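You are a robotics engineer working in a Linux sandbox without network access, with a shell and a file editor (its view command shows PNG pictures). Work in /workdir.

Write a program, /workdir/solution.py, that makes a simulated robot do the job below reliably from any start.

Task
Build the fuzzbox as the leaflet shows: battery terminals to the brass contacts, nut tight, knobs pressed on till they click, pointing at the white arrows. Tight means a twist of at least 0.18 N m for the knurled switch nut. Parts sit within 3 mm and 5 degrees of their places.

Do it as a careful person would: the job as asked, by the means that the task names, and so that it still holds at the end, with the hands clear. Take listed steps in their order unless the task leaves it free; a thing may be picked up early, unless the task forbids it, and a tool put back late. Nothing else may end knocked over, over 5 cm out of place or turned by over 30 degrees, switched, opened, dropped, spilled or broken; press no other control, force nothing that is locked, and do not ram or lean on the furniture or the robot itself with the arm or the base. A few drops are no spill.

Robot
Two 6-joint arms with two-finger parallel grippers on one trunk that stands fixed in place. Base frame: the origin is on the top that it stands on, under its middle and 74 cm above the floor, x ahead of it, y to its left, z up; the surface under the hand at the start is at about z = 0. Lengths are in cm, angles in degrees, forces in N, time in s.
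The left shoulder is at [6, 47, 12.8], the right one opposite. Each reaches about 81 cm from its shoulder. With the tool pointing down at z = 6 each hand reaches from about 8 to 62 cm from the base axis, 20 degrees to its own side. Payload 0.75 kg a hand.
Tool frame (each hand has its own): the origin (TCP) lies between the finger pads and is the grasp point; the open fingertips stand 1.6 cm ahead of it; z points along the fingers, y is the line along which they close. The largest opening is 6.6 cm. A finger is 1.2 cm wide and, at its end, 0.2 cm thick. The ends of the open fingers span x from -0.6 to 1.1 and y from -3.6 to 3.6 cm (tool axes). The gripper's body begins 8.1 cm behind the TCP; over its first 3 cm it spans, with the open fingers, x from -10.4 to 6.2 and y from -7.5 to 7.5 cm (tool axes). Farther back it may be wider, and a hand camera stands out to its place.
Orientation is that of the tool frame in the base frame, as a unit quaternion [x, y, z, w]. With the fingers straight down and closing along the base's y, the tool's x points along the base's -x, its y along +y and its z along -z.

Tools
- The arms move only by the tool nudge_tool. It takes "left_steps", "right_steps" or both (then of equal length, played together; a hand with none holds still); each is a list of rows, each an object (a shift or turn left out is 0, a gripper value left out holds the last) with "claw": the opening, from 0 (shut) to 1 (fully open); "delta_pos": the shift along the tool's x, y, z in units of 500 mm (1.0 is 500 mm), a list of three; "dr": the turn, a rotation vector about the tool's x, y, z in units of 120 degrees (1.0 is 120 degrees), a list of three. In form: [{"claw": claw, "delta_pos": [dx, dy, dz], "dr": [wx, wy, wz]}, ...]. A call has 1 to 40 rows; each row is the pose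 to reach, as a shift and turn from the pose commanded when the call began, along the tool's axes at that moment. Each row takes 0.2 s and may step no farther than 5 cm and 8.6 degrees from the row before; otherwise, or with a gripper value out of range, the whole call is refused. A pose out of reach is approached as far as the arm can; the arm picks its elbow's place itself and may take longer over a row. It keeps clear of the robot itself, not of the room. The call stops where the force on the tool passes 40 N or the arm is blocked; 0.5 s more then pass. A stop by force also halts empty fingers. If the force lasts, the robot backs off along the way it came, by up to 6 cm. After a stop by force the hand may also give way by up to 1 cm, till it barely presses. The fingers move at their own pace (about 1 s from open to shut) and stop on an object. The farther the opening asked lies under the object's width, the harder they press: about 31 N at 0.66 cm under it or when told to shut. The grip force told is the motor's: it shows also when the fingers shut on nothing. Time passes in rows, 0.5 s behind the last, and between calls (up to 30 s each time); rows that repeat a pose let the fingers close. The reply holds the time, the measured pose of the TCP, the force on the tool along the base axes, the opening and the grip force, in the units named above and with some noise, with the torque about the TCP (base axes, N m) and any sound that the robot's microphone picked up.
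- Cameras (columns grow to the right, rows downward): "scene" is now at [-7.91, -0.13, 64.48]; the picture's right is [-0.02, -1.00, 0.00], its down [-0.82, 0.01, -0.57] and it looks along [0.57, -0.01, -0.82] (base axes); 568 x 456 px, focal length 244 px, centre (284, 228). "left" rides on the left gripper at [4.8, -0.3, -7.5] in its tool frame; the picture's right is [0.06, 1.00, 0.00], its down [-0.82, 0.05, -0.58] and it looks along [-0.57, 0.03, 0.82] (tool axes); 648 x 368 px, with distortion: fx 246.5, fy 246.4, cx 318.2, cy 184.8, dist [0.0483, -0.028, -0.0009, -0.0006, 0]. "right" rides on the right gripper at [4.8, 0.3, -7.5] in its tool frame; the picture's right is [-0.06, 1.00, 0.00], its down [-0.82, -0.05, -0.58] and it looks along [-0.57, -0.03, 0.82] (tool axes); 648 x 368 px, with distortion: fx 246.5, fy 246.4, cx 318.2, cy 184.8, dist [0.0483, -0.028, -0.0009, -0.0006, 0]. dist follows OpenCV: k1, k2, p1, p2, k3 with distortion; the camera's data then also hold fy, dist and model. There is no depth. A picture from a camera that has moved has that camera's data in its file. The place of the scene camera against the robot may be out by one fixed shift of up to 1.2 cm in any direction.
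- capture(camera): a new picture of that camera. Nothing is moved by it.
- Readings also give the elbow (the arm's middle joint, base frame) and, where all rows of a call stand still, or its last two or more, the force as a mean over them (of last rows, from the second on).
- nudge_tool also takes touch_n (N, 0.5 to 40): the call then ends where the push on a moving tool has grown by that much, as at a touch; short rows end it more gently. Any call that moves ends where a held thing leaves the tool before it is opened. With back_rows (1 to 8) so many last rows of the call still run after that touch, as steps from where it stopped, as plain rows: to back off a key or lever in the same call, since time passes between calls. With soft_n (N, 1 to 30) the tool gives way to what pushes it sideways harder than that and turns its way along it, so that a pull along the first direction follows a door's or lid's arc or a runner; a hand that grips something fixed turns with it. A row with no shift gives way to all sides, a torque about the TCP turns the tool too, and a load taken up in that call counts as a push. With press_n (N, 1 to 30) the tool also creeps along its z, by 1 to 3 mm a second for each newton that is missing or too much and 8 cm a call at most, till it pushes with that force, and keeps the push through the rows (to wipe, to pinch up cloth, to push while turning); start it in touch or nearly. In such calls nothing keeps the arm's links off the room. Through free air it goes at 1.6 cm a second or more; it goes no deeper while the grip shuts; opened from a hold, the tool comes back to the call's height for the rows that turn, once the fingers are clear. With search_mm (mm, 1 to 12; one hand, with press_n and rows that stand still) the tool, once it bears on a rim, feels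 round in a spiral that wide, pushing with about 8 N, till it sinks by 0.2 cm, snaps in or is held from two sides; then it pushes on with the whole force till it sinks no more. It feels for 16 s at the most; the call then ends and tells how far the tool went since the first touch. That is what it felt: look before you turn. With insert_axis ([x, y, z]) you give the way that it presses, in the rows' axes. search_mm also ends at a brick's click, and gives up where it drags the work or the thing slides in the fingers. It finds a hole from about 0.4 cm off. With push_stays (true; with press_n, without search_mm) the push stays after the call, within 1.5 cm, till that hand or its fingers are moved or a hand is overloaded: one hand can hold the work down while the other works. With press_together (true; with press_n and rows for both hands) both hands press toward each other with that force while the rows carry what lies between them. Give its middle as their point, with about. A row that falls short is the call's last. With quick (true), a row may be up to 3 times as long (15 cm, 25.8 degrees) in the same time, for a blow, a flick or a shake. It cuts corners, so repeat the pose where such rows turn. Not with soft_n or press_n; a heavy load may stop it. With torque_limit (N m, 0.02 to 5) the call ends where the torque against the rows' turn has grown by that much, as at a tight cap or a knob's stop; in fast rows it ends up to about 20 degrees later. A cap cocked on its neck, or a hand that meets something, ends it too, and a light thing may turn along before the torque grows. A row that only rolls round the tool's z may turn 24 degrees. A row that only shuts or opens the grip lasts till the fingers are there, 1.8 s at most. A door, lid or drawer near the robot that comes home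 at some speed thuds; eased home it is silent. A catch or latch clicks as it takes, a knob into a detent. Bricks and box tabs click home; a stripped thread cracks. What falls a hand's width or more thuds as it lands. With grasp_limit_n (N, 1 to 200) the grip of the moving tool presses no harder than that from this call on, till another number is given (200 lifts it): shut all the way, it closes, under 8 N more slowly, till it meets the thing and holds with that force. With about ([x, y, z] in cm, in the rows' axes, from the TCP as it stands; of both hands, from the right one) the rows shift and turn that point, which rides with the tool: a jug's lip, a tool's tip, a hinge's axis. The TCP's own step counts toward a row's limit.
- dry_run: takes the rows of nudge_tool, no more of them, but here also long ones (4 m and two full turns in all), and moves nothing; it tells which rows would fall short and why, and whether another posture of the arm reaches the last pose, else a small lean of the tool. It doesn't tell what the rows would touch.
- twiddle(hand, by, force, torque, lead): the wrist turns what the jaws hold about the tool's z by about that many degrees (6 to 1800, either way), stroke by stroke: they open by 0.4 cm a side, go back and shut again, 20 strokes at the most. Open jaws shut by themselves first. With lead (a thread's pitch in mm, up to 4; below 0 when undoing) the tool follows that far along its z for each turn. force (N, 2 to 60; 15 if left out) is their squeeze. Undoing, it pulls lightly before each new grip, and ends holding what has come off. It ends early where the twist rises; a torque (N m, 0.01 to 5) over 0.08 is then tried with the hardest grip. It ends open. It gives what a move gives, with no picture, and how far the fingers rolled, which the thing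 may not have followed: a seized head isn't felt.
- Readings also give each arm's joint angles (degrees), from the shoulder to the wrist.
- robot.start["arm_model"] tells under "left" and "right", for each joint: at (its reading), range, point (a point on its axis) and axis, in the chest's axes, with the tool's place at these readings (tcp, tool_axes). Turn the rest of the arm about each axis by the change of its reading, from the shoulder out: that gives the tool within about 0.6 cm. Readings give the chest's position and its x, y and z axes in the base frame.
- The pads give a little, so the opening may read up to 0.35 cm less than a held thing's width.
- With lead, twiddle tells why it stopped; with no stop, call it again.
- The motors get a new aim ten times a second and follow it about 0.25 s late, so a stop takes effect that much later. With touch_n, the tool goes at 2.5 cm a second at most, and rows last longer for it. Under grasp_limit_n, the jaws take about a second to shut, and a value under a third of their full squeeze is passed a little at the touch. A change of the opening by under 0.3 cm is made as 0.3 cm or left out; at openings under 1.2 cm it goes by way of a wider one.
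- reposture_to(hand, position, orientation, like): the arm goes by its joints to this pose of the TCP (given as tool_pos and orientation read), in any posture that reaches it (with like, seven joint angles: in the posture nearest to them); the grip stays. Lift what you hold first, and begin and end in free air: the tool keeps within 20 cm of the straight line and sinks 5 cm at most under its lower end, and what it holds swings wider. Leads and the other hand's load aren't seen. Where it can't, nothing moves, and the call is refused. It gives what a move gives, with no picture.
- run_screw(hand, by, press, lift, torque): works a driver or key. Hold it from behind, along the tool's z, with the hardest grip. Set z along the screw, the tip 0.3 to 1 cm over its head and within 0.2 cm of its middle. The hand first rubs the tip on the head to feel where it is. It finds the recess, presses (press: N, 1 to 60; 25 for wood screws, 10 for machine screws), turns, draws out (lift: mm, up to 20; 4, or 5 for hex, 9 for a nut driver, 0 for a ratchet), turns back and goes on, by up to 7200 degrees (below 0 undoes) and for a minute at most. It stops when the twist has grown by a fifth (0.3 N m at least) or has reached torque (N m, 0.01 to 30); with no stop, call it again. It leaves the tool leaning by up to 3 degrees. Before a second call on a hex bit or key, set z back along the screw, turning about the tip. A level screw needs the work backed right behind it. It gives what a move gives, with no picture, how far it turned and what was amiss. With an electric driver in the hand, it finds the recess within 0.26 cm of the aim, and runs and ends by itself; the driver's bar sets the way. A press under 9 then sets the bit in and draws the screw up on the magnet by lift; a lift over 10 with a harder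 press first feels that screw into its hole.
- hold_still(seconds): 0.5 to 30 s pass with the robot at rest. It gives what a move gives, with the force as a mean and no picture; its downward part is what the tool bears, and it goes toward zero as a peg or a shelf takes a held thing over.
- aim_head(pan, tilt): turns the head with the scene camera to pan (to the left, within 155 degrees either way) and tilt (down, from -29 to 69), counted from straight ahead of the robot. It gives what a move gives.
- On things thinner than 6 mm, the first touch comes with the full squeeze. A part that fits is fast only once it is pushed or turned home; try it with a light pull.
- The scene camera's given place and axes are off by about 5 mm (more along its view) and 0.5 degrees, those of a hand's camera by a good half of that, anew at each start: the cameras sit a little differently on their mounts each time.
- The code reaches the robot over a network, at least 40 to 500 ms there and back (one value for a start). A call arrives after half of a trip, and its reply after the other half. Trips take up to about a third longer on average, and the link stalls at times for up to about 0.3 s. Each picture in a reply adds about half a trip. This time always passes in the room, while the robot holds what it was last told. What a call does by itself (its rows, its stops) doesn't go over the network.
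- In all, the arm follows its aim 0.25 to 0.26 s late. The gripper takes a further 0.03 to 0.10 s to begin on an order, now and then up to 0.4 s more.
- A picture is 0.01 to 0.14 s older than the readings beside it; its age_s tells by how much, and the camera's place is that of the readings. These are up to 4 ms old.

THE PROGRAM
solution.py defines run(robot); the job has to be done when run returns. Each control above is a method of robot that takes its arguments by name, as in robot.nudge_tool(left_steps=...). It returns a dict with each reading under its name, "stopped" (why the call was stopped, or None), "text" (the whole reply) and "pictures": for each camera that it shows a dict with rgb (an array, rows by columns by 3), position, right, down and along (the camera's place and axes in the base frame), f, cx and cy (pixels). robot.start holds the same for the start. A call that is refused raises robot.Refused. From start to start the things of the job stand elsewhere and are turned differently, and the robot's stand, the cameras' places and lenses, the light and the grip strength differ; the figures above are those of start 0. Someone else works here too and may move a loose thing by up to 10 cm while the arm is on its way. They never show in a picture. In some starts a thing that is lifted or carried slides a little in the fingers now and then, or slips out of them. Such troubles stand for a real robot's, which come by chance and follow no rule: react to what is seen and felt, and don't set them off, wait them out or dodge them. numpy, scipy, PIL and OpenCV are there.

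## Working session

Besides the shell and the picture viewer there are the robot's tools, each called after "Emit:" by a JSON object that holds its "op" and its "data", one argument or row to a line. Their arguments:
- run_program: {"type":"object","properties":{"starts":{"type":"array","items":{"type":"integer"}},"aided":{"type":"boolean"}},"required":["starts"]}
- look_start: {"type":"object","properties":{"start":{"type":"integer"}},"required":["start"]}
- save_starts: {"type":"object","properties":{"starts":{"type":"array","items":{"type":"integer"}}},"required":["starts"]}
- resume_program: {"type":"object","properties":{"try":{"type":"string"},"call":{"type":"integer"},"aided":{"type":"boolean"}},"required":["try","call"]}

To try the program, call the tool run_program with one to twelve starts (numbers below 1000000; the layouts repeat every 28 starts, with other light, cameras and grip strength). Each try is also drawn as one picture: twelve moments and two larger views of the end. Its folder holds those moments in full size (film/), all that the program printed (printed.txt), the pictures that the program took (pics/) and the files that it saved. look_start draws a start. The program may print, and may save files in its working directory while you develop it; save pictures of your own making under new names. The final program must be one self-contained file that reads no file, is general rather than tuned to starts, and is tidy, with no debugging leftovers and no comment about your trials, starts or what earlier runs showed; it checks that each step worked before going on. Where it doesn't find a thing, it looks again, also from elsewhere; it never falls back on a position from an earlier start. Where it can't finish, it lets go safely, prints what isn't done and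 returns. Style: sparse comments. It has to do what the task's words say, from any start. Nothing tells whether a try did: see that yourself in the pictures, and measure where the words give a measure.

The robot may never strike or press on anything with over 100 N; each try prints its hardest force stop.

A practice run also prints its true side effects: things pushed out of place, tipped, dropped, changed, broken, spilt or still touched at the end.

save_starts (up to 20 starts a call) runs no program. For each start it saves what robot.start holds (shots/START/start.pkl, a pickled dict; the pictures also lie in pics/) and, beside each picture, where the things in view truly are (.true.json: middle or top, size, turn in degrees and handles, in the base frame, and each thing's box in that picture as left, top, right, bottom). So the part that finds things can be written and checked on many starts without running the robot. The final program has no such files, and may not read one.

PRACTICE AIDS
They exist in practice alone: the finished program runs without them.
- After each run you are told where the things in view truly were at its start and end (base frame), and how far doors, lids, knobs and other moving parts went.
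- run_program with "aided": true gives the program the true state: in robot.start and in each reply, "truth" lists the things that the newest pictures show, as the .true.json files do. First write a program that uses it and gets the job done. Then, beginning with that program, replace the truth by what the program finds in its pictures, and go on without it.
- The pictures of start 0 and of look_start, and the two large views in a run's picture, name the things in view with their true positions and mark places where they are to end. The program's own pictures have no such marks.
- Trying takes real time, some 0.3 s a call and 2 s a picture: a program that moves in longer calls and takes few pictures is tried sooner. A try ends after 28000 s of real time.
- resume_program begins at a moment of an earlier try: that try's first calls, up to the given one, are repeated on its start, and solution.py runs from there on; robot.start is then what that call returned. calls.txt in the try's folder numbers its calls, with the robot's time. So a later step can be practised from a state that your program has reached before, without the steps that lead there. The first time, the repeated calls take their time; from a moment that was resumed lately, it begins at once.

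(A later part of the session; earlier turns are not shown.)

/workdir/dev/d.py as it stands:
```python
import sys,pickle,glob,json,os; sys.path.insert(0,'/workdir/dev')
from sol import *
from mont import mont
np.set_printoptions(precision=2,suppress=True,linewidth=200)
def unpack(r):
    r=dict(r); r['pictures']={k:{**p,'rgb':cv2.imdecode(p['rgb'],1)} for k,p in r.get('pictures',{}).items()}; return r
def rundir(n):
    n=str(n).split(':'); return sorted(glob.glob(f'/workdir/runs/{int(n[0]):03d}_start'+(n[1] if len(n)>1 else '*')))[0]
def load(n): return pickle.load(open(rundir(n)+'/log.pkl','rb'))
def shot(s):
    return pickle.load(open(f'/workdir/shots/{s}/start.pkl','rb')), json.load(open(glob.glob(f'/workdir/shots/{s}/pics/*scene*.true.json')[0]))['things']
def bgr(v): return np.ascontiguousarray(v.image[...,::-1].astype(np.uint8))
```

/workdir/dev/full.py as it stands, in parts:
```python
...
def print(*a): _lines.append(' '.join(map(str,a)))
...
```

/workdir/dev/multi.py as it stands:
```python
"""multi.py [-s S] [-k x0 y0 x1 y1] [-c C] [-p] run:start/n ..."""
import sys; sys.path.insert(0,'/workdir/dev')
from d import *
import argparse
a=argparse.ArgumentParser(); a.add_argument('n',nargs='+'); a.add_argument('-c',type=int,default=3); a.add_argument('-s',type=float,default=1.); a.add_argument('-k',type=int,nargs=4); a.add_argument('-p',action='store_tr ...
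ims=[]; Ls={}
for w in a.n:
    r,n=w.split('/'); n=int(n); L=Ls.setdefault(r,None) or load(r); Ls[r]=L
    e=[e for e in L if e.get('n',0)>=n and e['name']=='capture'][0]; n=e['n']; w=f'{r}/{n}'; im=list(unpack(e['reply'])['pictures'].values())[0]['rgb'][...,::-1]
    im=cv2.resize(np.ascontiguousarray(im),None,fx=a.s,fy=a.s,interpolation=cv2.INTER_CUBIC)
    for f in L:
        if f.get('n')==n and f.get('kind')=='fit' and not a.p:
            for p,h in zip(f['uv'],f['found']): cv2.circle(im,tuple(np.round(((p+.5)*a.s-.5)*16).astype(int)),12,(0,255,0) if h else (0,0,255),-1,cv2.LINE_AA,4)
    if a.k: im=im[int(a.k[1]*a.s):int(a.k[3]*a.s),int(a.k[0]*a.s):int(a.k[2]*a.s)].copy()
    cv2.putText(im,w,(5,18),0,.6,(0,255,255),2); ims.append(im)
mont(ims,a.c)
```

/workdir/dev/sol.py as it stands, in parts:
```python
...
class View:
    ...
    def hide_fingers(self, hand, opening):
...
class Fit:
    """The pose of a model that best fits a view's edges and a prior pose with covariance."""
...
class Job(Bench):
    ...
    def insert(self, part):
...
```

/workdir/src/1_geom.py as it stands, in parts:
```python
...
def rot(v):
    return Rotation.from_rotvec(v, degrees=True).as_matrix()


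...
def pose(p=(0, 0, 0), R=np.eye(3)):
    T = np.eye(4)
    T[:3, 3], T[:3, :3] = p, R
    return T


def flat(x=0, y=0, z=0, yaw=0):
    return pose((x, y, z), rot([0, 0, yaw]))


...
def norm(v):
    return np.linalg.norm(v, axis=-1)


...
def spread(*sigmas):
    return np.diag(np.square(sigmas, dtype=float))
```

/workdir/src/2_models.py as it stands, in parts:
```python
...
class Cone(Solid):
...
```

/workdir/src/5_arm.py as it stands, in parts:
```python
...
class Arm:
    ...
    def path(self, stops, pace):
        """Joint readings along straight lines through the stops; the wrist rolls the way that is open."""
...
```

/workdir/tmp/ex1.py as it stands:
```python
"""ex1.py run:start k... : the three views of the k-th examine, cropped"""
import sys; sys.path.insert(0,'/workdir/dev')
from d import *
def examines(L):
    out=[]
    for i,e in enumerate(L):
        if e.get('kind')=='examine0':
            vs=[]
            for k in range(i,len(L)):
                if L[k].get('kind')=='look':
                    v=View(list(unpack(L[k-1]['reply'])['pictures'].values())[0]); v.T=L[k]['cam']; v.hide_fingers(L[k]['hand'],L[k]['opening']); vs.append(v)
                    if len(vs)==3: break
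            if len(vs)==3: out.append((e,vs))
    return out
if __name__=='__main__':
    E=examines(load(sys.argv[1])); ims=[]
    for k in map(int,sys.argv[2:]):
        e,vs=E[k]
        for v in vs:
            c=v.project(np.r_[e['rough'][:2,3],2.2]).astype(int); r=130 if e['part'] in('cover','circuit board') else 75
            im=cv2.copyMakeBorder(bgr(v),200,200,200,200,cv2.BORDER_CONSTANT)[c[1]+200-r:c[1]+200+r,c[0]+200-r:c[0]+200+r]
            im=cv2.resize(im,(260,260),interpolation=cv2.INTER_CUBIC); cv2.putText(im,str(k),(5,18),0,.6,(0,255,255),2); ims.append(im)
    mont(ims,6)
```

```bash
cd /workdir && cat dev/hooks.py dev/cp.py dev/full.py dev/drop.py dev/x13.py; ls runs/051_start15; grep -n "" runs/051_start15/dev.txt | sed -n 1,400p | cut -c1-200 | grep -n -i -E "nut|trouble" | head -80
```

```text
np.set_printoptions(precision=2,suppress=True,linewidth=200)
def _debug(self, view, part, fit, good):
    rb=self.robot
    print(f"  [{rb.n}] {view.arm.side} {part.name} {'ok ' if good else 'BAD'} n={fit.count} sh={fit.share:.2f} su={fit.surprise:.1f} {gap(part.T,fit.T)}")
    uv=view.project(apply(fit.T,fit.edges.points)) if hasattr(fit,'edges') else np.zeros((0,2))
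    rb.note(kind='fit',part=part.name,idx=self.parts.index(part),side=view.arm.side,good=good,uv=uv.astype(np.float32),found=getattr(fit,'found',[]),rel=inv(view.T)@fit.T,prior=inv(view.T)@part.T,info=fit.info,q=view.arm.q,way=view.arm.way,cam=view.T,hand=view.arm.T,opening=view.arm.opening,parent=getattr(part.parent,'side',getattr(part.parent,'name',None)),base=self.base.T,count=fit.count,share=fit.share,surprise=fit.surprise,all=[None if p.local is None else p.T for p in self.parts])
_fit,_track=Bench.fit,Bench.track
def _fit2(s,*a): s._f=_fit(s,*a); return s._f
def _track2(s,view,part,least=20,share=.55):
    def f(*a):
        fit=_fit(s,*a); _debug(s,view,part,fit,fit.count>=least*(.6 if fit.share>.9 else 1) and fit.share>=share and fit.surprise<7); return fit
    s.fit=f
    try: return _track(s,view,part,least,share)
    finally: del s.fit
Bench.track=_track2
_attempt=Job.attempt
def _attempt2(s,step,*parts):
    def g(*a):
        try: return step(*a)
        except Exception as t:
            print('trouble:',t)
            if not isinstance(t,Trouble):
                import traceback; print(traceback.format_exc())
            raise
    _attempt(s,g,*parts); s.done=getattr(s,'done',0)+1
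    for p in parts or {3:[s.battery],7:[s.nut],11:s.knobs}.get(s.done,[]): print('MISS',p.name,s.offset(p))
    checkpoint(s,'- a bat home cir cov nut tight k0 k1 k2 end'.split()[s.done])
Job.attempt=_attempt2
_J=[]
_move=Arm.move
def _mv(self,*stops,**k):
    q0,way0=self.q,self.way
    try: return _move(self,*stops,**k)
    finally:
        r=self.robot.last
        e=self.T[:3,3]-stops[-1][:3,3]; a=rotvec(self.T[:3,:3]@stops[-1][:3,:3].T); h=_J[-1].held_by(self) if _J else None
        off=_J[-1].offset(h) if h else None
        print(f"[{self.robot.n}] t={r.get('clock',0):.1f} {self.side[0].upper()}{'t' if k.get('touching') else 's' if k.get('sinking') else ' '} {stops[-1][:3,3]} y{wrap(heading(stops[-1])-180):.0f} err {e} {a.round(1)} f {self.force} w {self.opening}",f"off {off}" if h and norm(off[:3])<4 else '',r.get('stopped') or '',r.get('heard') or '')
        self.robot.note(kind='move',side=self.side,q0=q0,q=self.q,way0=way0,way=self.way,aim=self.solve(self.sent,self.q),err=np.r_[e,a],clock=r.get('clock'),force=self.force,trim=self.trim.copy(),opts=k)
Arm.move=_mv
def _wrapm(cls,name,fmt):
    f=getattr(cls,name)
    def g(self,*a,**k):
        r=f(self,*a,**k); print(fmt(self,a,k,r)); return r
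    setattr(cls,name,g)
_wrapm(Arm,'grip',lambda s,a,k,r:f"[{s.robot.n}] {s.side[0].upper()} grip {a[0]:.1f} -> {s.opening} f {s.force} {s.robot.last.get('stopped') or ''} {s.robot.last.get('heard') or ''}")
_wrapm(Arm,'roll',lambda s,a,k,r:f"[{s.robot.n}] {s.side[0].upper()} roll {a[0]:.0f} -> {s.wrist_roll(s.T):.0f} tw {s.twist} w {s.opening} z {s.T[2,3]:.2f} f {s.force} {r or ''} {s.robot.last.get('heard') or ''}")
_wrapm(Arm,'resync',lambda s,a,k,r:f"[{s.robot.n}] {s.side[0].upper()} RESYNC {s.T[:3,3]}")
_wrapm(Job,'lower',lambda s,a,k,r:f"LOWER {a[0].name} {r} off {s.offset(a[0])}")
_wrapm(Job,'check_hold',lambda s,a,k,r:f"  hold {a[0].name} pad at {apply(inv(a[0].relative),PAD)-a[0].hold.point} up {a[0].relative[:3,2]}")
_wrapm(Job,'snug_up',lambda s,a,k,r:f"turned {s.turned:.0f} {r} {a[0].twist}")
_ex=Bench.examine
def _examine(s,part):
    s.robot.note(kind='examine0',part=part.name,idx=s.parts.index(part),rough=part.T,all=[None if p.local is None else p.T for p in s.parts])
    r=_ex(s,part); print('EXAMINE',part.name,r,part.T[:3,3],'yaw %.0f'%heading(part.T),'up',part.T[2,:3]); return r
Bench.examine=_examine
_lk=Arm.look
def _look(s):
    v=_lk(s); s.robot.note(kind='look',cam=v.T,hand=s.T,opening=s.opening); return v
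Arm.look=_look
_wrapm(Job,'plan_turn',lambda s,a,k,r:f"TURN {a[0].name[:3]} "+(f"{r[0].side[0]} w{r[1].width} {180-tilt(a[0].T@r[2]):.0f}>{180-tilt(r[3]@r[2]):.0f} t{tilt(a[0].T):.0f}>{tilt(r[3]):.0f} goal {r[3][:3,3]}" if r else 'none'))
def checkpoint(j,name):
    rb=j.robot; j.robot=None
    for a in j.arms: a.robot=None
    d=dict(belief=j.belief.__dict__,job={k:v for k,v in j.__dict__.items() if isinstance(v,(np.ndarray,float,int,bool))},mat=j.plan.mat,busy=getattr(j.busy,'side',None),
      arms=[{k:v for k,v in a.__dict__.items() if k not in('belief','robot','twin')} for a in j.arms],
      parts=[({k:v for k,v in p.__dict__.items() if k not in('belief','parent','model','holds','spare_holds','hold')},getattr(p.parent,'side',None if p.parent is None else 'base')) for p in j.parts],start=j._start,n=rb.n)
    _pk.dump(d,open(f'cp_{name}.pkl','wb')); j.robot=rb
    for a in j.arms: a.robot=rb
    print('CHECKPOINT',name,'call',rb.n,'base',j.base.T[:3,3],'%.1f'%heading(j.base.T))
def restore(robot,path):
    d=_pk.load(open(path,'rb')); now=robot.start; robot.start=d['start']; j=Job(robot); j._start=d['start']; robot.start=now
    j.belief.__dict__.update(d['belief']); j.__dict__.update(d['job']); w={'left':j.left,'right':j.right,'base':j.base,None:None}
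    for a,s in zip(j.arms,d['arms']): a.__dict__.update(s)
    for p,(l,pa) in zip(j.parts,d['parts']): p.__dict__.update(l); p.parent=w[pa]; p.hold=p.holds[0] if p.holds else None
    j.plan=Plan.__new__(Plan); j.plan.mat=d.get('mat')
    j.busy=w[d['busy']]; robot.n=d.get('n',28); _J.append(j); return j
def fresh(robot):
    j=Job(robot); j._start={**robot.start,'pictures':{k:{**p,'rgb':None} for k,p in robot.start['pictures'].items()}}; _J.append(j); return j
def short(r): return ' | '.join(l for l in r['text'].split('\n') if not l.startswith(('chest','head','left_elbow','right_elbow')))
import builtins as _bi, os as _os
_lines=[]
def print(*a): _lines.append(' '.join(map(str,a)))
def run(robot):
    robot=Rec(robot)
    try:
        j=restore(robot,RESUME) if RESUME else fresh(robot)
        if 'TABLE' in globals() and not RESUME: _pick_drop(robot,TABLE)
        try:
            for step in j.steps()[getattr(j,'done',0):]: j.attempt(*step[1:])
            print('DONE')
        except Trouble as t: print('GAVEUP',t)
        j.clear_hands()
    except Exception:
        import traceback; print(traceback.format_exc())
    finally:
        robot.save(); open('dev.txt','w').write('\n'.join(_lines)+'\n')
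        _bi.print('; '.join(l.replace('trouble: ','')[:30] for l in _lines if l.startswith(('trouble','Trace','TURN','DONE','GAVEUP','DROP')))[:330])
import zlib as _z
DROPS=[]
_command=Arm.command
def _cmd(self,steps,opening=None,**k):
    j=_J[-1]; part=j.held_by(self)
    if part is not None and DROPS and DROPS[0][0]==part.name and not k:
        name,frac=DROPS[0]; seat=(j.base.T@part.seat)[:3,3]; total=norm((part.origin[:3,3]-seat)[:2])
        ds=[norm(((bump(self.sent,s)@inv(self.settled())@part.T)[:3,3]-seat)[:2]) for s in steps]
        hit=[i for i,d in enumerate(ds) if d<frac*total+.5]
        if hit:
            DROPS.pop(0); i=hit[0]; steps=list(steps[:i+2])
            rows=[{"delta_pos":list(s[:3]/50),"dr":list(s[3:]/120)} for s in steps]; rows[max(0,i-1)]['claw']=min(1,(part.hold.width+.9)/6.6)
            rows+=[{k:v for k,v in rows[-1].items() if k!='claw'}]*2
            r=self.robot.nudge_tool(**{self.side+'_steps':rows}); self.sent=bump(self.sent,steps[-1]); self.read(r); print('DROP',name,frac,part.T[:3,3],r.get('heard'))
            _command(self,[np.zeros(6)]*6,0); self.adrift=True
            return 'injected: the held thing left the tool'
    return _command(self,steps,opening,**k)
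Arm.command=_cmd
def _pick_drop(robot,table):
    import os as _os
    s=int(_os.getcwd().split('start')[-1]) if 'start' in _os.getcwd() else _z.crc32(repr(key).encode())
    DROPS[:]=table[s%len(table)]; print('cwd',_os.getcwd(),'drops',DROPS)
TABLE=[[('battery',.25)],[('circuit board',.5)],[('cover',.05)],[('nut',.5)],[('knob',.4)],[('knob',.0)],
       [('battery',.8)],[('circuit board',.0)],[('cover',.5)],[('nut',.0)],[('cover',.25)],[('circuit board',.22)]]
calls.txt
cp_a.pkl
cp_bat.pkl
cp_cir.pkl
cp_cov.pkl
cp_home.pkl
cp_nut.pkl
dev.txt
film
film.png
log.pkl
pics
printed.txt
solution.py
1:1:cwd /workdir/runs/051_start15 drops [('nut', 0.5)]
163:163:  [122] left nut ok  n=83 sh=1.00 su=0.5 [ 0.01 -0.02 -0.06 -0.04  0.06  0.  ]
165:165:  [124] left nut ok  n=85 sh=0.98 su=1.3 [-0.03 -0.03 -0.13  0.18  0.17  0.24]
168:168:  [127] left nut ok  n=87 sh=0.98 su=0.7 [ 0.02 -0.03  0.01 -0.08  0.18 -0.07]
171:171:  [130] left nut ok  n=62 sh=0.94 su=0.6 [ 0.05 -0.07 -0.07 -0.72 -0.5  -0.01]
172:172:  hold nut pad at [-0.03  0.03  0.05] up [ 0.02  0.   -1.  ]
173:173:DROP nut 0.5 [30.57  1.32  8.37] None
175:175:trouble: injected: the held thing left the tool
180:180:  [139] left nut ok  n=71 sh=0.99 su=0.7 [-0.02  0.01 -0.11 -0.08 -0.1   0.  ]
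182:182:  [141] left nut ok  n=86 sh=0.99 su=0.7 [ 0.03  0.    0.06 -0.03  0.05 -0.02]
185:185:  [144] left nut ok  n=85 sh=0.96 su=0.7 [ 0.02  0.02 -0.01  0.06 -0.1  -0.01]
188:188:  [147] left nut ok  n=65 sh=0.97 su=0.8 [-0.05  0.08  0.03  1.25  0.09 -0.05]
189:189:  hold nut pad at [ 0.04 -0.06  0.04] up [ 0.02  0.01 -1.  ]
191:191:trouble: stopped in row 6 (left hand): the held thing left the tool; the commanded pose is now the measured one
196:196:  [155] left nut ok  n=69 sh=0.90 su=0.9 [-0.03  0.01 -0.13 -0.11 -0.14  0.03]
198:198:  [157] left nut ok  n=64 sh=0.73 su=0.7 [ 0.04 -0.02 -0.03  0.03 -0.1   0.  ]
201:201:  [160] left nut ok  n=63 sh=0.71 su=0.5 [-0.   -0.01 -0.03 -0.07 -0.09 -0.01]
204:204:  [163] left nut ok  n=39 sh=0.57 su=1.8 [-0.03  0.03 -0.   -0.58  1.86  0.1 ]
205:205:  hold nut pad at [-0.02 -0.    0.04] up [ 0.02 -0.03 -1.  ]
207:207:  [165] left nut ok  n=40 sh=0.59 su=1.6 [ 0.   -0.01 -0.    0.22 -1.73  0.19]
208:208:  hold nut pad at [-0.    0.    0.05] up [-0.   -0.01 -1.  ]
212:212:  [168] left nut ok  n=38 sh=0.56 su=1.0 [ 0.05 -0.03  0.08  0.96  0.89  0.21]
213:213:  hold nut pad at [-0.06  0.04 -0.03] up [ 0.02 -0.01 -1.  ]
224:224:  [178] left nut ok  n=39 sh=0.70 su=1.0 [-0.04  0.05 -0.07 -0.9  -0.27 -1.23]
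225:225:  hold nut pad at [-0.01 -0.01  0.04] up [ 0.01 -0.01 -1.  ]
227:227:LOWER nut True off [ 0.01 -0.01 -0.74 -1.28 -0.79 -1.16]
231:231:  [181] left nut ok  n=61 sh=0.84 su=0.9 [ 0.05  0.02  0.07  0.77  1.06 -0.02]
233:233:MISS nut [ 0.05  0.01 -0.67 -0.49  0.26 -1.16]
234:234:CHECKPOINT nut call 181 base [27.07  4.34  1.41] -89.6
343:343:trouble: the nut doesn't take the thread
```

```bash
cd /workdir && sed -n 205,262p runs/051_start15/dev.txt | cut -c1-220; python3 dev/multi.py -s 2 -k 200 100 440 330 -c 3 -p 51:15/144 51:15/147 51:15/160 51:15/163 51:15/178 51:15/181
```

```text
  hold nut pad at [-0.02 -0.    0.04] up [ 0.02 -0.03 -1.  ]
[164] t=247.8 L  [27.31 -1.55 10.13] y-66 err [-0.06 -0.04 -0.12] [-0.1  0.  -0. ] f [ 4.8 -9.9 -0.2] w 2.63 off [ 0.04  0.07  2.42  0.07  0.02 -0.03]  
  [165] left nut ok  n=40 sh=0.59 su=1.6 [ 0.   -0.01 -0.    0.22 -1.73  0.19]
  hold nut pad at [-0.    0.    0.05] up [-0.   -0.01 -1.  ]
  [165] left cover ok  n=111 sh=0.98 su=2.4 [-0.    0.02  0.24  0.1  -0.14 -0.17]
[166] t=249.2 L  [27.23 -1.53 10.18] y-67 err [-0.06  0.12 -0.09] [-0.1 -0.1  0. ] f [ 5.6 -9.2 -0.4] w 2.63 off [ 0.1  -0.08  2.45  0.06  0.15  0.03]  
[167] t=250.2 Ls [27.23 -1.53  9.98] y-67 err [-0.01  0.07  0.18] [-0.2 -0.3  0. ] f [-3.8  7.4 -1.6] w 2.63 off [ 0.02 -0.05  2.53  0.12  0.37  0.03]  
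  [168] left nut ok  n=38 sh=0.56 su=1.0 [ 0.05 -0.03  0.08  0.96  0.89  0.21]
  hold nut pad at [-0.06  0.04 -0.03] up [ 0.02 -0.01 -1.  ]
  [168] left cover ok  n=110 sh=0.98 su=0.6 [ 0.01 -0.02  0.04 -0.02 -0.03 -0.04]
[169] t=251.5 L  [27.27 -1.61  9.95] y-67 err [-0.01  0.03  0.03] [ 0.1 -0.  -0. ] f [-4.5  9.2 -2.6] w 2.63 off [ 0.02 -0.02  2.43 -0.06 -0.   -0.01]  
[170] t=252.5 Ls [27.27 -1.61  9.35] y-67 err [-0.06  0.08 -0.04] [ 0.1  0.1 -0. ] f [ 1.5 -2.1  1.7] w 2.63 off [ 0.09 -0.06  1.76 -0.08 -0.12  0.  ]  
[171] t=253.5 Ls [27.27 -1.61  9.35] y-67 err [ 0.05 -0.11 -0.09] [-0.1 -0.  -0.1] f [-3.6  8.5 -2.7] w 2.63 off [-0.09  0.09  1.71  0.08  0.08 -0.09]  
[172] t=254.5 Ls [27.27 -1.61  9.35] y-67 err [ 0.05 -0.13 -0.08] [-0.1 -0.  -0.1] f [-2.2  4.  -1.5] w 2.63 off [-0.09  0.11  1.72  0.08  0.08 -0.09]  
[173] t=255.8 Lt [27.27 -1.61  8.77] y-67 err [-0.03  0.05 -0.01] [ 0.4  0.1 -0. ] f [ 1.  -0.8  1.7] w 2.63 off [ 0.06 -0.05  1.22 -0.34 -0.29 -0.04]  
[174] t=257.0 Lt [27.27 -1.61  8.27] y-67 err [-0.03  0.    0.05] [ 0.4  0.2 -0.1] f [ 1.1 -1.5  1.9] w 2.63 off [ 0.03 -0.    0.77 -0.34 -0.29 -0.09]  
[175] t=258.2 Lt [27.27 -1.61  7.77] y-67 err [-0.02 -0.03  0.07] [ 0.4  0.2 -0.1] f [ 0.6 -0.6  2.1] w 2.63 off [ 0.02  0.02  0.3  -0.33 -0.3  -0.14]  
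[176] t=259.4 Lt [27.27 -1.61  7.27] y-67 err [-0.03  0.08 -0.12] [ 0.7  0.4 -0.1] f [-0.9  2.   1.2] w 2.63 off [ 0.08 -0.08 -0.39 -0.51 -0.62 -0.05]  
[177] t=260.6 Lt [27.27 -1.61  6.95] y-67 err [-0.02  0.07 -0.01] [0.6 0.3 0.1] f [ 1.2 -1.7  6.2] w 2.63 off [ 0.06 -0.07 -0.6  -0.48 -0.5   0.07]  
  [178] left nut ok  n=39 sh=0.70 su=1.0 [-0.04  0.05 -0.07 -0.9  -0.27 -1.23]
  hold nut pad at [-0.01 -0.01  0.04] up [ 0.01 -0.01 -1.  ]
  [178] left cover ok  n=123 sh=1.00 su=1.2 [-0.02 -0.01  0.08  0.06  0.1   0.01]
LOWER nut True off [ 0.01 -0.01 -0.74 -1.28 -0.79 -1.16]
[179] L grip 4.1 -> 4.12 f [-1.2  2.2 -1.1]  
[180] t=263.4 L  [27.1  -1.61 10.37] y-67 err [ 0.01  0.05 -0.13] [ 0.2 -0.   0.2] f [ 0.4 -0.6 -3.3] w 4.12   
  [181] left cover ok  n=147 sh=0.99 su=0.6 [-0.02  0.02  0.02  0.03  0.06  0.05]
  [181] left nut ok  n=61 sh=0.84 su=0.9 [ 0.05  0.02  0.07  0.77  1.06 -0.02]
  [181] left cover ok  n=148 sh=0.99 su=0.4 [-0.    0.    0.    0.    0.05  0.01]
MISS nut [ 0.05  0.01 -0.67 -0.49  0.26 -1.16]
CHECKPOINT nut call 181 base [27.07  4.34  1.41] -89.6
[182] t=265.4 L  [27.06  6.35 13.1 ] y-90 err [0.07 0.02 0.12] [0.2 0.1 0.3] f [ 2.1 -7.3  0.5] w 4.12   
[183] L grip 6.6 -> 6.6 f [ 0.3 -0.2 -0.7]  
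  [184] left cover ok  n=236 sh=0.99 su=1.3 [ 0.01  0.09  0.09  0.08 -0.07  0.24]
[185] t=269.7 L  [25.86 12.24  9.79] y-98 err [-0.01 -0.21  0.29] [-0.2 -0.  -0.5] f [ 0.2 -1.4  2.1] w 0.0   
[186] t=270.7 Ls [25.86 12.24  7.59] y-98 err [ 0.11 -0.2   0.23] [-0.3  0.   0.1] f [ 0.9 -0.5  1. ] w 0.0   
[187] t=271.7 Ls [25.86 12.24  7.59] y-98 err [ 0.03 -0.06  0.04] [-0.2 -0.1  0. ] f [ 0.7 -0.6  3.2] w 0.0   
[188] t=273.4 Lt [25.86 12.24  6.59] y-98 err [ 0.26 -0.16  0.38] [-0.9 -0.4  0.5] f [ 1.2 -0.7 18.2] w 0.0   
[190] R RESYNC [27.04 -1.39  9.53]
[190] t=278.3 R  [27.15 -1.24  9.42] y65 err [-0.11 -0.15  0.12] [-0.3 -0.2 -0. ] f [-0.2 -2.7 -2.2] w 3.99   
  [191] right cover ok  n=149 sh=0.90 su=0.8 [ 0.05  0.09  0.04  0.14 -0.02  0.05]
[192] t=279.6 Rs [27.2  -1.28  7.82] y65 err [ 0.06  0.1  -0.09] [ 0.1 -0.1  0. ] f [0.6 1.5 2.5] w 3.99   
[193] R grip 4.0 -> 3.99 f [-2.4 -4.1 -2.3]  
[194] R roll -150 -> 149 tw 0.0 w 3.99 z 7.81 f [ 1.4  2.2 -0.9]  
  [195] right cover ok  n=126 sh=0.96 su=2.3 [-0.07  0.01  0.03 -0.33  0.49 -0.24]
[196] t=284.4 Rs [27.12 -1.34  7.67] y-145 err [-0.03 -0.05 -0.1 ] [-0.6  0.3  0.1] f [-0.7  0.2  1.3] w 3.99   
[197] R grip 0.0 -> 2.67 f [-1.5 -3.4 -1.4]  
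[198] t=287.2 Rt [27.14 -1.36  7.63] y-145 err [-0.01  0.04 -0.08] [ 0. -0. -0.] f [0.  0.6 3.1] w 2.67   
[199] R roll 300 -> -149 tw 0.04 w 2.67 z 7.53 f [-0.6  0.3  5.7]  
[200] R grip 4.0 -> 3.97 f [-2.  -4.3 -2. ]  
[201] R roll -300 -> 150 tw 0.01 w 3.97 z 7.78 f [-1.9 -2.2 -0.3]  
  [202] right cover ok  n=125 sh=0.95 su=1.7 [-0.05 -0.06  0.01 -0.32  0.24  0.02]
[203] t=297.2 Rs [27.12 -1.33  7.61] y-145 err [-0.04 -0.02 -0.19] [-0.8  0.4  0.3] f [1.4 1.5 1.2] w 3.97   
[204] R grip 0.0 -> 2.56 f [ 0.  -2.4 -1.1]  
[205] t=300.0 Rt [27.08 -1.37  7.29] y-145 err [0.01 0.03 0.12] [ 0.1 -0.1 -0. ] f [1.2 2.3 7.2] w 2.49   
[206] R roll 300 -> -149 tw 0.09 w 2.49 z 7.41 f [ 0.9 -2.8  4.8]  
[207] R grip 4.0 -> 3.99 f [-1.4 -3.4 -1.4]  
[208] R roll -300 -> 149 tw 0.0 w 3.99 z 7.57 f [-0.9 -3.8 -1.3]  
  [209] right cover ok  n=125 sh=0.95 su=1.4 [-0.03 -0.   -0.01 -0.23  0.11 -0.22]
```

View /workdir/tmp/a.png

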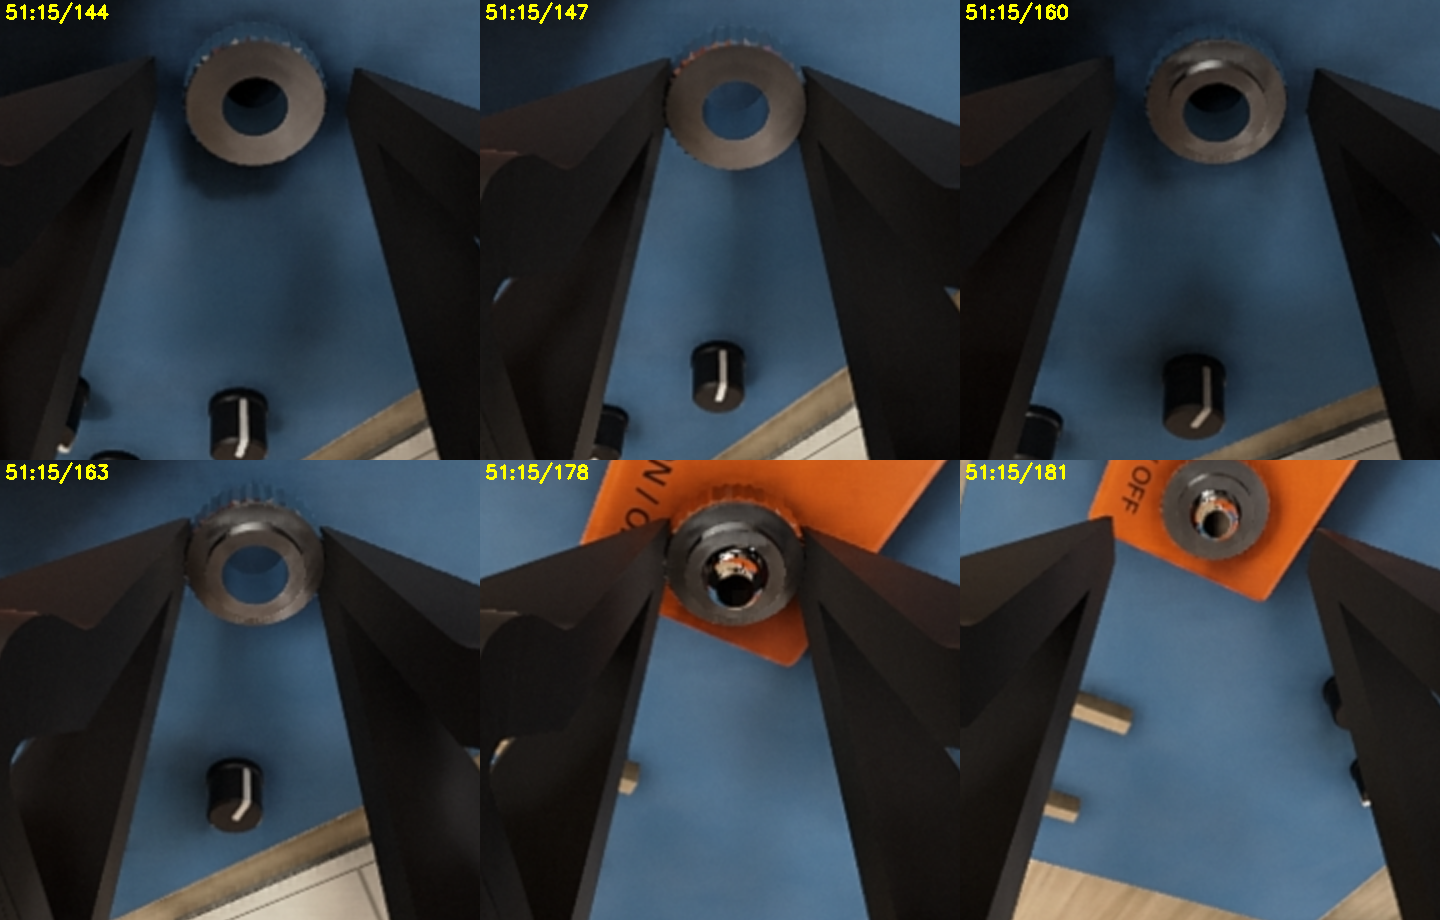

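```bash
cd /workdir && python3 dev/multi.py -s 6 -k 280 105 375 200 -c 3 -p 51:15/144 51:15/160 51:15/163 && cp tmp/a.png tmp/b.png; cat dev/rec.py; cat tmp/ex3.py; grep -h -E "nut ok|nut BAD" runs/0[25]*/dev.txt | awk '{print $3,$4,$5,$6}' | awk -F'[= ]' '{printf "%s %.1f\n",$2,$6}' | sort | uniq -c
```

```text
import pickle as _pk, time as _tm
class Rec:
    """dev only: records every call"""
    def __init__(s, robot):
        s._r=robot; s.start=robot.start; s.Refused=robot.Refused; s.log=[dict(name='start',args={},reply=s._pack(robot.start))]; s.n=0
    def _pack(s,r):
        r=dict(r); r['pictures']={k:{**p,'rgb':cv2.imencode('.png',p['rgb'])[1]} for k,p in r.get('pictures',{}).items()}
        return r
    def __getattr__(s,name):
        if name.startswith('_'): raise AttributeError(name)
        def call(**k):
            s.n+=1
            r=getattr(s._r,name)(**k); s.log.append(dict(name=name,args=k,reply=s._pack(r),n=s.n)); s.last=r; return r
        return call
    def note(s,**k): s.log.append(dict(name='note',n=s.n,**k))
    def save(s): _pk.dump(s.log,open('log.pkl','wb'))
import sys,time; sys.path.insert(0,'/workdir/tmp')
from ex1 import *
parts=kit(Belief())
for a in sys.argv[1:]:
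  r,ks=a.split('/'); E=examines(load(r))
  for k in map(int,ks.split(',')):
    e,vs=E[k]
    part=parts[e['idx']]; others=[(p.model,T) for p,T in zip(parts,e['all']) if T is not None and p is not part]
    rough=flat(*e['rough'][:2,3],2.2,heading(e['rough'])); t=time.time(); g=MAT_Z if rough[0,3]>13 else 0
    P=poses_from_outlines([Plan(v,2.2) for v in vs],part,rough,g)
    if not P: print(r,k,'none'); continue
    F=[fit_views(vs,part.model,T,C,others) for T,C in P]
    f=lambda i:'%3.0f up%s low %.1f'%(F[i][0],F[i][1][2,:3].round(1),part.vertices(F[i][1])[:,2].min()-g)
    a=sorted(range(8),key=lambda i:-F[i][0]); b=sorted(range(8,len(F)),key=lambda i:-F[i][0])
    print(r,k,part.name[:3],'%.0fs'%(time.time()-t),'LY',f(a[0]),'2nd',f(a[1]),'| FREE',f(b[0]),flush=True)
      3 BAD 0.0
      3 BAD 0.3
      1 BAD 0.5
      3 ok 0.6
      4 ok 0.7
     83 ok 0.8
    143 ok 0.9
    197 ok 1.0
```

View /workdir/tmp/b.png

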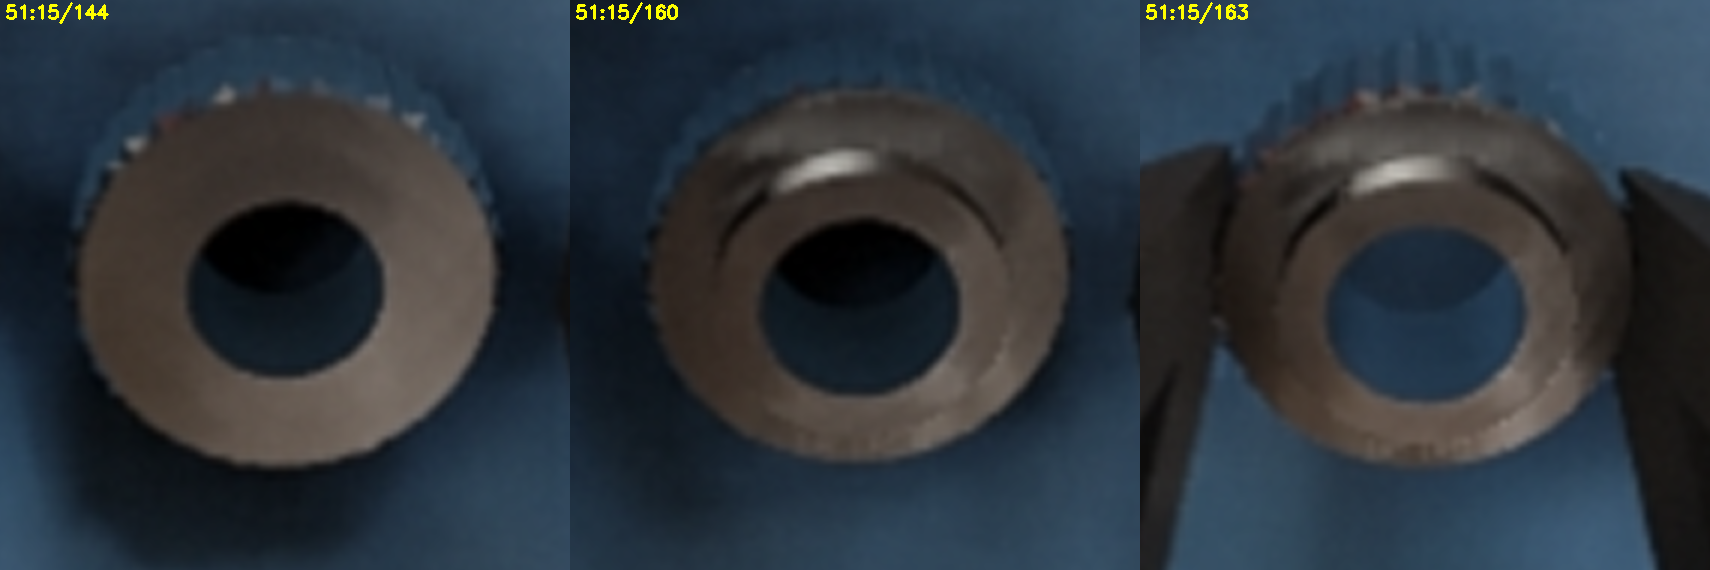

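```bash
cd /workdir && cat tmp/ex1.py; cat dev/ed.py; cat > tmp/nut1.py <<'E'
import sys; sys.path.insert(0,'/workdir/dev')
from d import *
def nutm(h=.2):
    return [Cone("any", 0, 0, 1.32, 1.32, h+.01, 1.19, edges=False),
            Cone("mirror", 0, 0, 1.33, 1.33, 1.19, 1.2), Cone("any", 0, 0, .645, .645, 1.2, 1.205),
            Cone("mirror", 0, 0, 1.33, 1.33, h, h+.01), Cone("mirror", 0, 0, .93, .93, 0, h, edges=False),
            Cone("any", 0, 0, .645, .645, -.005, 0)]
FLIP=pose((0,0,1.2),rot([180,0,0]))
def views(L,part='nut'):
    caps={e['n']:e for e in L if e['name']=='capture'}
    for f in L:
        if f.get('kind')=='fit' and f['part']==part and f['good'] and f['n'] in caps:
            v=View(list(unpack(caps[f['n']]['reply'])['pictures'].values())[0]); v.T=f['cam']; v.hide_fingers(f['hand'],f['opening']); yield f,v
if __name__=='__main__':
  for r in sys.argv[1:]:
    for f,v in views(load(r)):
        if f['parent'] is not None: continue
        T=f['cam']@f['rel']; T=flat(*T[:3,3],0); C=spread(.1,.1,.1,.4,.4,.1)
        out=[]
        for h in (.15,.2,.25):
            m=nutm(h); a=Fit(v,m,T,C,turns=[0]); b=Fit(v,m,T@FLIP,C,turns=[0]); out.append('%.2f: %3.0f %.2f | %3.0f %.2f'%(h,a.merit,a.share,b.merit,b.share))
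        print(r,f['n'],'d%.1f'%norm(f['rel'][:3,3]),'   '.join(out),flush=True)
E
timeout 500 python3 tmp/nut1.py 51:15 51:21 51:12 51:13 51:14 51:16
```

```text
"""ex1.py run:start k... : the three views of the k-th examine, cropped"""
import sys; sys.path.insert(0,'/workdir/dev')
from d import *
def examines(L):
    out=[]
    for i,e in enumerate(L):
        if e.get('kind')=='examine0':
            vs=[]
            for k in range(i,len(L)):
                if L[k].get('kind')=='look':
                    v=View(list(unpack(L[k-1]['reply'])['pictures'].values())[0]); v.T=L[k]['cam']; v.hide_fingers(L[k]['hand'],L[k]['opening']); vs.append(v)
                    if len(vs)==3: break
            if len(vs)==3: out.append((e,vs))
    return out
if __name__=='__main__':
    E=examines(load(sys.argv[1])); ims=[]
    for k in map(int,sys.argv[2:]):
        e,vs=E[k]
        for v in vs:
            c=v.project(np.r_[e['rough'][:2,3],2.2]).astype(int); r=130 if e['part'] in('cover','circuit board') else 75
            im=cv2.copyMakeBorder(bgr(v),200,200,200,200,cv2.BORDER_CONSTANT)[c[1]+200-r:c[1]+200+r,c[0]+200-r:c[0]+200+r]
            im=cv2.resize(im,(260,260),interpolation=cv2.INTER_CUBIC); cv2.putText(im,str(k),(5,18),0,.6,(0,255,255),2); ims.append(im)
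    mont(ims,6)
A,J,S,B,V,P,M='src/5_arm.py','src/6_job.py','src/7_steps.py','src/4_belief.py','src/3_vision.py','src/3b_plan.py','src/2_models.py'
def sub(f,a,b,n=1):
    s=open(f).read(); assert s.count(a)>=1,(f,a); assert n==0 or s.count(a)==n,(f,a,s.count(a)); open(f,'w').write(s.replace(a,b))
def between(f,a,b,new):
    s=open(f).read(); i=s.index(a); j=s.index(b,i+1) if b else len(s); open(f,'w').write(s[:i]+new+s[j:])
51:15 122 d17.4 0.15:  48 1.00 |  49 1.00   0.20:  48 1.00 |  37 0.85   0.25:  48 1.00 |  35 0.84
51:15 124 d12.9 0.15:  46 0.95 |  37 0.83   0.20:  46 0.95 |  37 0.83   0.25:  46 0.95 |  29 0.73
51:15 127 d10.6 0.15:  50 0.97 |  32 0.76   0.20:  50 0.97 |  26 0.70   0.25:  50 0.97 |  25 0.69
51:15 139 d16.6 0.15:  41 0.99 |  41 0.99   0.20:  42 0.99 |  41 0.99   0.25:  42 0.99 |  39 0.96
51:15 141 d12.7 0.15:  50 0.98 |  40 0.86   0.20:  50 0.98 |  39 0.85   0.25:  50 0.98 |  33 0.78
51:15 144 d10.7 0.15:  48 0.94 |  31 0.75   0.20:  48 0.94 |  30 0.74   0.25:  48 0.94 |  24 0.67
51:15 155 d16.6 0.15:  39 0.94 |  42 0.99   0.20:  40 0.96 |  39 0.99   0.25:  39 0.98 |  39 0.97
51:15 157 d12.5 0.15:  29 0.74 |  47 0.93   0.20:  29 0.74 |  52 1.00   0.25:  28 0.74 |  51 1.00
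51:15 160 d10.6 0.15:  25 0.69 |  41 0.87   0.20:  25 0.69 |  46 0.92   0.25:  25 0.69 |  52 0.99
51:21 129 d15.8 0.15:  47 0.96 |  42 0.91   0.20:  47 0.96 |  38 0.86   0.25:  46 0.96 |  38 0.86
51:21 131 d12.7 0.15:  48 0.95 |  37 0.83   0.20:  48 0.95 |  33 0.78   0.25:  48 0.95 |  26 0.71
51:21 134 d10.3 0.15:  52 0.99 |  30 0.74   0.20:  52 0.99 |  28 0.72   0.25:  52 0.99 |  26 0.69
51:12 72 d15.8 0.15:  41 0.97 |  42 0.97   0.20:  41 0.97 |  36 0.89   0.25:  41 0.97 |  34 0.88
51:12 74 d12.1 0.15:  48 0.94 |  36 0.82   0.20:  48 0.94 |  34 0.78   0.25:  48 0.94 |  28 0.72
51:12 77 d10.1 0.15:  47 0.93 |  32 0.76   0.20:  47 0.93 |  31 0.75   0.25:  47 0.93 |  32 0.76
51:12 301 d16.0 0.15:  44 1.00 |  44 1.00   0.20:  44 1.00 |  40 0.95   0.25:  44 1.00 |  36 0.89
51:12 303 d12.0 0.15:  45 0.93 |  36 0.81   0.20:  45 0.93 |  35 0.81   0.25:  45 0.93 |  30 0.74
51:12 307 d9.9 0.15:  51 0.98 |  31 0.75   0.20:  51 0.98 |  27 0.70   0.25:  51 0.98 |  25 0.68
51:13 180 d15.7 0.15:  42 0.97 |  38 0.92   0.20:  42 0.97 |  36 0.87   0.25:  41 0.95 |  33 0.83
51:13 182 d12.0 0.15:  47 0.94 |  37 0.84   0.20:  47 0.94 |  36 0.82   0.25:  47 0.94 |  35 0.80
51:13 185 d9.9 0.15:  46 0.92 |  28 0.72   0.20:  46 0.92 |  33 0.77   0.25:  46 0.92 |  29 0.73
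51:14 156 d15.8 0.15:  40 0.96 |  37 0.92   0.20:  41 0.96 |  34 0.88   0.25:  41 0.96 |  33 0.85
51:14 158 d12.3 0.15:  51 0.99 |  39 0.85   0.20:  51 0.99 |  34 0.79   0.25:  50 0.99 |  29 0.73
51:14 162 d9.9 0.15:  53 1.00 |  31 0.75   0.20:  53 1.00 |  29 0.73   0.25:  53 1.00 |  27 0.71
51:16 120 d16.5 0.15:  47 0.98 |  47 1.00   0.20:  47 0.98 |  44 0.96   0.25:  47 0.98 |  39 0.91
51:16 122 d12.9 0.15:  49 0.97 |  39 0.85   0.20:  49 0.97 |  30 0.75   0.25:  48 0.95 |  27 0.71
51:16 125 d10.7 0.15:  53 1.00 |  33 0.77   0.20:  53 1.00 |  29 0.73   0.25:  53 1.00 |  28 0.72
```

```bash
cd /workdir && grep -h "LOWER nut\|MISS nut" runs/0[2-5]*/dev.txt | sed 's/.*\[//; s/\]//' | awk '{printf "%.1f\n",$3}' | sort -n | uniq -c | tr '\n' ';'; echo; for s in 21 17; do grep -n -A26 "^DROP" runs/051_start$s/dev.txt | cut -c1-150; done; grep -n -E "trouble|EXAMINE|TURN|DROP" runs/051_start12/dev.txt | cut -c1-150
```

```text
      2 -0.7;      5 -0.4;      4 -0.3;      4 -0.2;     14 -0.1;      9 -0.0;      9 0.0;     12 0.1;     18 0.2;     16 0.3;      9 0.4;
186:DROP nut 0.0 [27.44 -1.3   8.18] None
187-[141] t=244.6 L  [27.55 -1.66 10.06] y-66 err [ 0.04 -0.05  0.05] [ 0.  -0.1  0.2] f [-2.4  6.7 -0.9] w 0.0 off [-0.06 -0.02  2.6  -0.12  0.02  0.
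188-trouble: injected: the held thing left the tool
189-[144] L RESYNC [27.02 35.13 19.95]
190-[144] t=250.8 L  [27. 35. 20.] y-30 err [ 0.02  0.13 -0.05] [-0.   0.3  0. ] f [-1.5  0.4 -1.5] w 0.0   
191-[146] t=255.2 R  [32.55 -2.25  9.3 ] y30 err [-0.16 -0.19 -0.28] [-0.6  0.2  0.1] f [-3.1 -5.1 -0.2] w 5.71   
192-[147] R grip 6.6 -> 6.61 f [-1.3 -2.6 -0.8]  
193-  [148] right nut BAD n=0 sh=0.00 su=0.0 [ 0.09  0.15 -0.01  0.01  0.01  0.01]
194-[149] t=260.4 R  [27.54 -1.95  9.88] y-16 err [-0.03  0.14 -0.1 ] [-0.  -0.   0.3] f [2.1 8.3 0.4] w 6.61   
195-[152] t=268.7 R  [31.91 -2.41  9.88] y-176 err [-0.09  0.08  0.07] [ 0.2 -0.   0.2] f [-4.3 -6.1 -1.2] w 6.61   
196-[154] t=273.2 R  [29.45 -4.78  9.88] y84 err [-0.08  0.16  0.12] [-0.1  0.   0.4] f [ 3.6  5.7 -0.3] w 6.61   
197-EXAMINE nut False [29.59 -2.07  0.8 ] yaw -119 up [0.   0.02 1.  ]
198-trouble: the nut is not where it was
199-[156] t=278.3 R  [ 27. -35.  20.] y30 err [-0.24  0.36  0.16] [-0.  -0.1  0.1] f [ 2.   2.4 -0.2] w 6.61   
200-[158] t=282.7 R  [32.55 -2.25  9.3 ] y30 err [ 0.11 -0.25 -0.28] [-0.3  0.3 -0.2] f [-1.5 -2.2  0.9] w 6.61   
201-  [159] right nut BAD n=0 sh=0.00 su=0.0 [ 0.23  0.17 -0.01  0.02  0.    0.  ]
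202-trouble: the nut is not where it was
203-[160] t=286.5 R  [ 27. -35.  20.] y30 err [ 0.18 -0.01  0.22] [ 0.1 -0.2 -0.4] f [3.3 3.2 1.3] w 6.61   
204-[162] t=290.9 R  [32.55 -2.25  9.3 ] y30 err [-0.03 -0.35 -0.5 ] [-0.7  0.5  0.3] f [-4.2 -6.2 -1. ] w 6.61   
205-  [163] right nut BAD n=13 sh=0.54 su=0.9 [ 0.1  -0.43 -0.02 -0.06 -0.11  0.05]
206-[164] t=294.4 R  [ 35.94 -18.39   9.88] y29 err [ 0.05 -0.15 -0.14] [0.  0.2 0.4] f [3.8 4.1 0.8] w 6.61   
207-[167] t=302.5 R  [ 36.29 -19.16   9.82] y-131 err [ 0.01  0.07 -0.  ] [0.1 0.1 0.1] f [4.7 4.4 1.3] w 6.61   
208-[171] t=314.6 R  [ 39.3  -19.06   9.88] y129 err [ 0.06 -0.07 -0.07] [0.  0.4 0.1] f [ 6.1  3.4 -0.2] w 6.61   
209-EXAMINE nut False [ 38.83 -16.48   1.63] yaw -51 up [0.   0.99 0.11]
210-trouble: the nut is not where it was
211-[173] t=320.9 R  [ 27. -35.  20.] y30 err [-0.04 -0.1   0.07] [-0.1 -0.4  0.2] f [3.7 1.9 0.3] w 6.61   
212-[175] t=325.4 R  [32.55 -2.25  9.3 ] y30 err [-0.41 -0.39 -0.47] [-0.6  0.3  0.2] f [-4.1 -8.  -0.4] w 6.61   
299:DROP knob 0.0 [22.35  9.48  7.4 ] None
300-[240] t=422.2 R  [22.24  9.43  9.86] y56 err [-0.05 -0.03 -0.12] [-0.3  0.   0.1] f [-2.6 -9.  -1.4] w 0.0 off [ 0.04 -0.04  2.34  0.   -0.28  0.0
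301-trouble: injected: the held thing left the tool
302-[243] R RESYNC [ 26.77 -34.91  20.12]
303-[243] t=429.2 R  [ 27. -35.  20.] y30 err [-0.23  0.09  0.12] [-0.3  0.5  0.1] f [-0.5 -0.9 -3.5] w 0.0   
304-[245] t=433.1 R  [ 36.81 -10.6    9.96] y25 err [0.13 0.07 0.1 ] [ 0.2 -0.2 -0. ] f [-3.1 -5.  -0.8] w 0.0   
305-[246] R grip 6.6 -> 6.6 f [-0.8 -1.8 -0.4]  
306-  [247] right knob ok  n=52 sh=0.91 su=2.3 [ 0.04 -0.08  0.28 -0.06  0.21 -1.69]
307-[248] t=438.0 R  [ 36.36 -10.33   5.9 ] y78 err [0.   0.07 0.19] [ 0.1  0.1 -0.2] f [-3.4 -4.2  0.4] w 3.3   
308-  [249] right knob ok  n=56 sh=0.93 su=1.8 [ 0.01  0.1   0.03  0.17 -0.06  1.72]
309-[250] t=439.7 Rs [ 36.39 -10.32   4.5 ] y78 err [-0.05 -0.09 -0.06] [-0.2  0.1 -0.2] f [1.2 1.6 1.8] w 3.3   
310-[251] t=440.9 Rs [ 36.39 -10.32   3.4 ] y78 err [-0.02 -0.01 -0.07] [-0.4  0.1 -0.2] f [1.4 0.3 2.8] w 3.3   
311-  [252] right knob ok  n=49 sh=0.77 su=3.4 [-0.06  0.05 -0.01  0.41 -0.37  1.65]
312-[253] R grip 0.0 -> 1.85 f [-1.6 -2.6  0.6]  
313-[254] t=444.5 R  [ 36.24 -10.41   5.28] y78 err [-0.03  0.02  0.05] [-0.  -0.  -0.1] f [-0.4 -1.4 -2.2] w 1.85   
314-  [255] right knob ok  n=42 sh=0.98 su=1.1 [-0.01  0.01 -0.05 -0.43 -2.99  2.49]
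315-  hold knob pad at [ 0.14 -0.04 -0.02] up [-0.19  0.01 -0.98]
316-[256] t=448.4 R  [22.3   9.53  9.72] y70 err [-0.01  0.07 -0.03] [-0.2  0.3  0.3] f [ -2.7 -10.3  -1.3] w 1.85 off [-0.06 -0.02  2.42 -0.24 -0.26 
317-  [257] right knob ok  n=37 sh=0.97 su=0.5 [-0.03  0.02 -0.03  0.21  0.01  0.94]
318-  hold knob pad at [ 0.17 -0.06  0.01] up [-0.19  0.02 -0.98]
319-  [257] right cover ok  n=100 sh=0.77 su=1.2 [-0.05 -0.13 -0.02 -0.16  0.04  0.02]
320-[258] t=450.1 R  [22.28  9.52  9.74] y70 err [-0.08  0.06 -0.27] [-0.3  0.1  0.3] f [2.2 9.2 0.9] w 1.85 off [-0.04 -0.08  2.19 -0.05 -0.27  0.31]
321-[259] t=451.4 Rs [22.28  9.52  9.51] y70 err [-0.11 -0.16 -0.33] [-0.9  0.4  0.1] f [-0.1 -2.7  1. ] w 1.85 off [ 0.2  -0.11  1.89 -0.32 -0.88  0.
322-  [260] right knob ok  n=36 sh=0.97 su=0.2 [ 0.    0.   -0.    0.1  -0.09  0.69]
323-  hold knob pad at [ 0.17 -0.06  0.02] up [-0.19  0.02 -0.98]
324-  [260] right cover ok  n=92 sh=0.83 su=0.7 [-0.03 -0.    0.02 -0.03  0.02 -0.04]
325-[261] t=453.1 Rs [22.29  9.53  8.96] y70 err [ 0.02  0.   -0.24] [-0.4  0.1  0. ] f [0.3 5.1 4.4] w 1.85 off [ 0.01  0.02  1.43 -0.04 -0.42  0.  ]
36:DROP battery 0.25 [30.11  8.85  5.8 ] None
38:trouble: injected: the held thing left the tool
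45:EXAMINE battery False [30.24  8.26  2.17] yaw 24 up [0.04 0.99 0.12]
46:trouble: the battery is not where it was
50:trouble: the battery is not where it was
55:EXAMINE battery False [30.39  8.24  2.26] yaw 12 up [ 0.02  0.99 -0.16]
56:trouble: the battery is not where it was
60:TURN bat none
63:TURN nut l w2.8 0>0 t0>0 goal [40.  12.   1.1]
81:TURN bat none
84:TURN cov l w5.8 1>0 t1>0 goal [34.  20.   1.1]
104:trouble: the battery is not where it was
108:trouble: the battery is not where it was
113:EXAMINE battery True [30.94  7.18  3.64] yaw 29 up [-0.22 -0.36 -0.91]
114:TURN bat l w4.8 26>32 t155>104 goal [35.15  4.    2.77]
134:EXAMINE battery True [36.3   3.99  2.43] yaw -91 up [-0.01  1.    0.  ]
135:TURN bat l w4.8 34>41 t90>15 goal [38.    2.23  1.44]
155:EXAMINE battery True [38.24  2.53  1.21] yaw -1 up [ 0.03 -0.02  1.  ]
215:trouble: stopped in row 2 (right hand): the held thing left the tool; the commanded pose is now the measured one
222:EXAMINE circuit board True [ 38.2  -39.51   0.05] yaw 104 up [-0.01  0.01  1.  ]
267:EXAMINE cover True [34.01 20.15  1.2 ] yaw 150 up [ 0.01 -0.02  1.  ]
```

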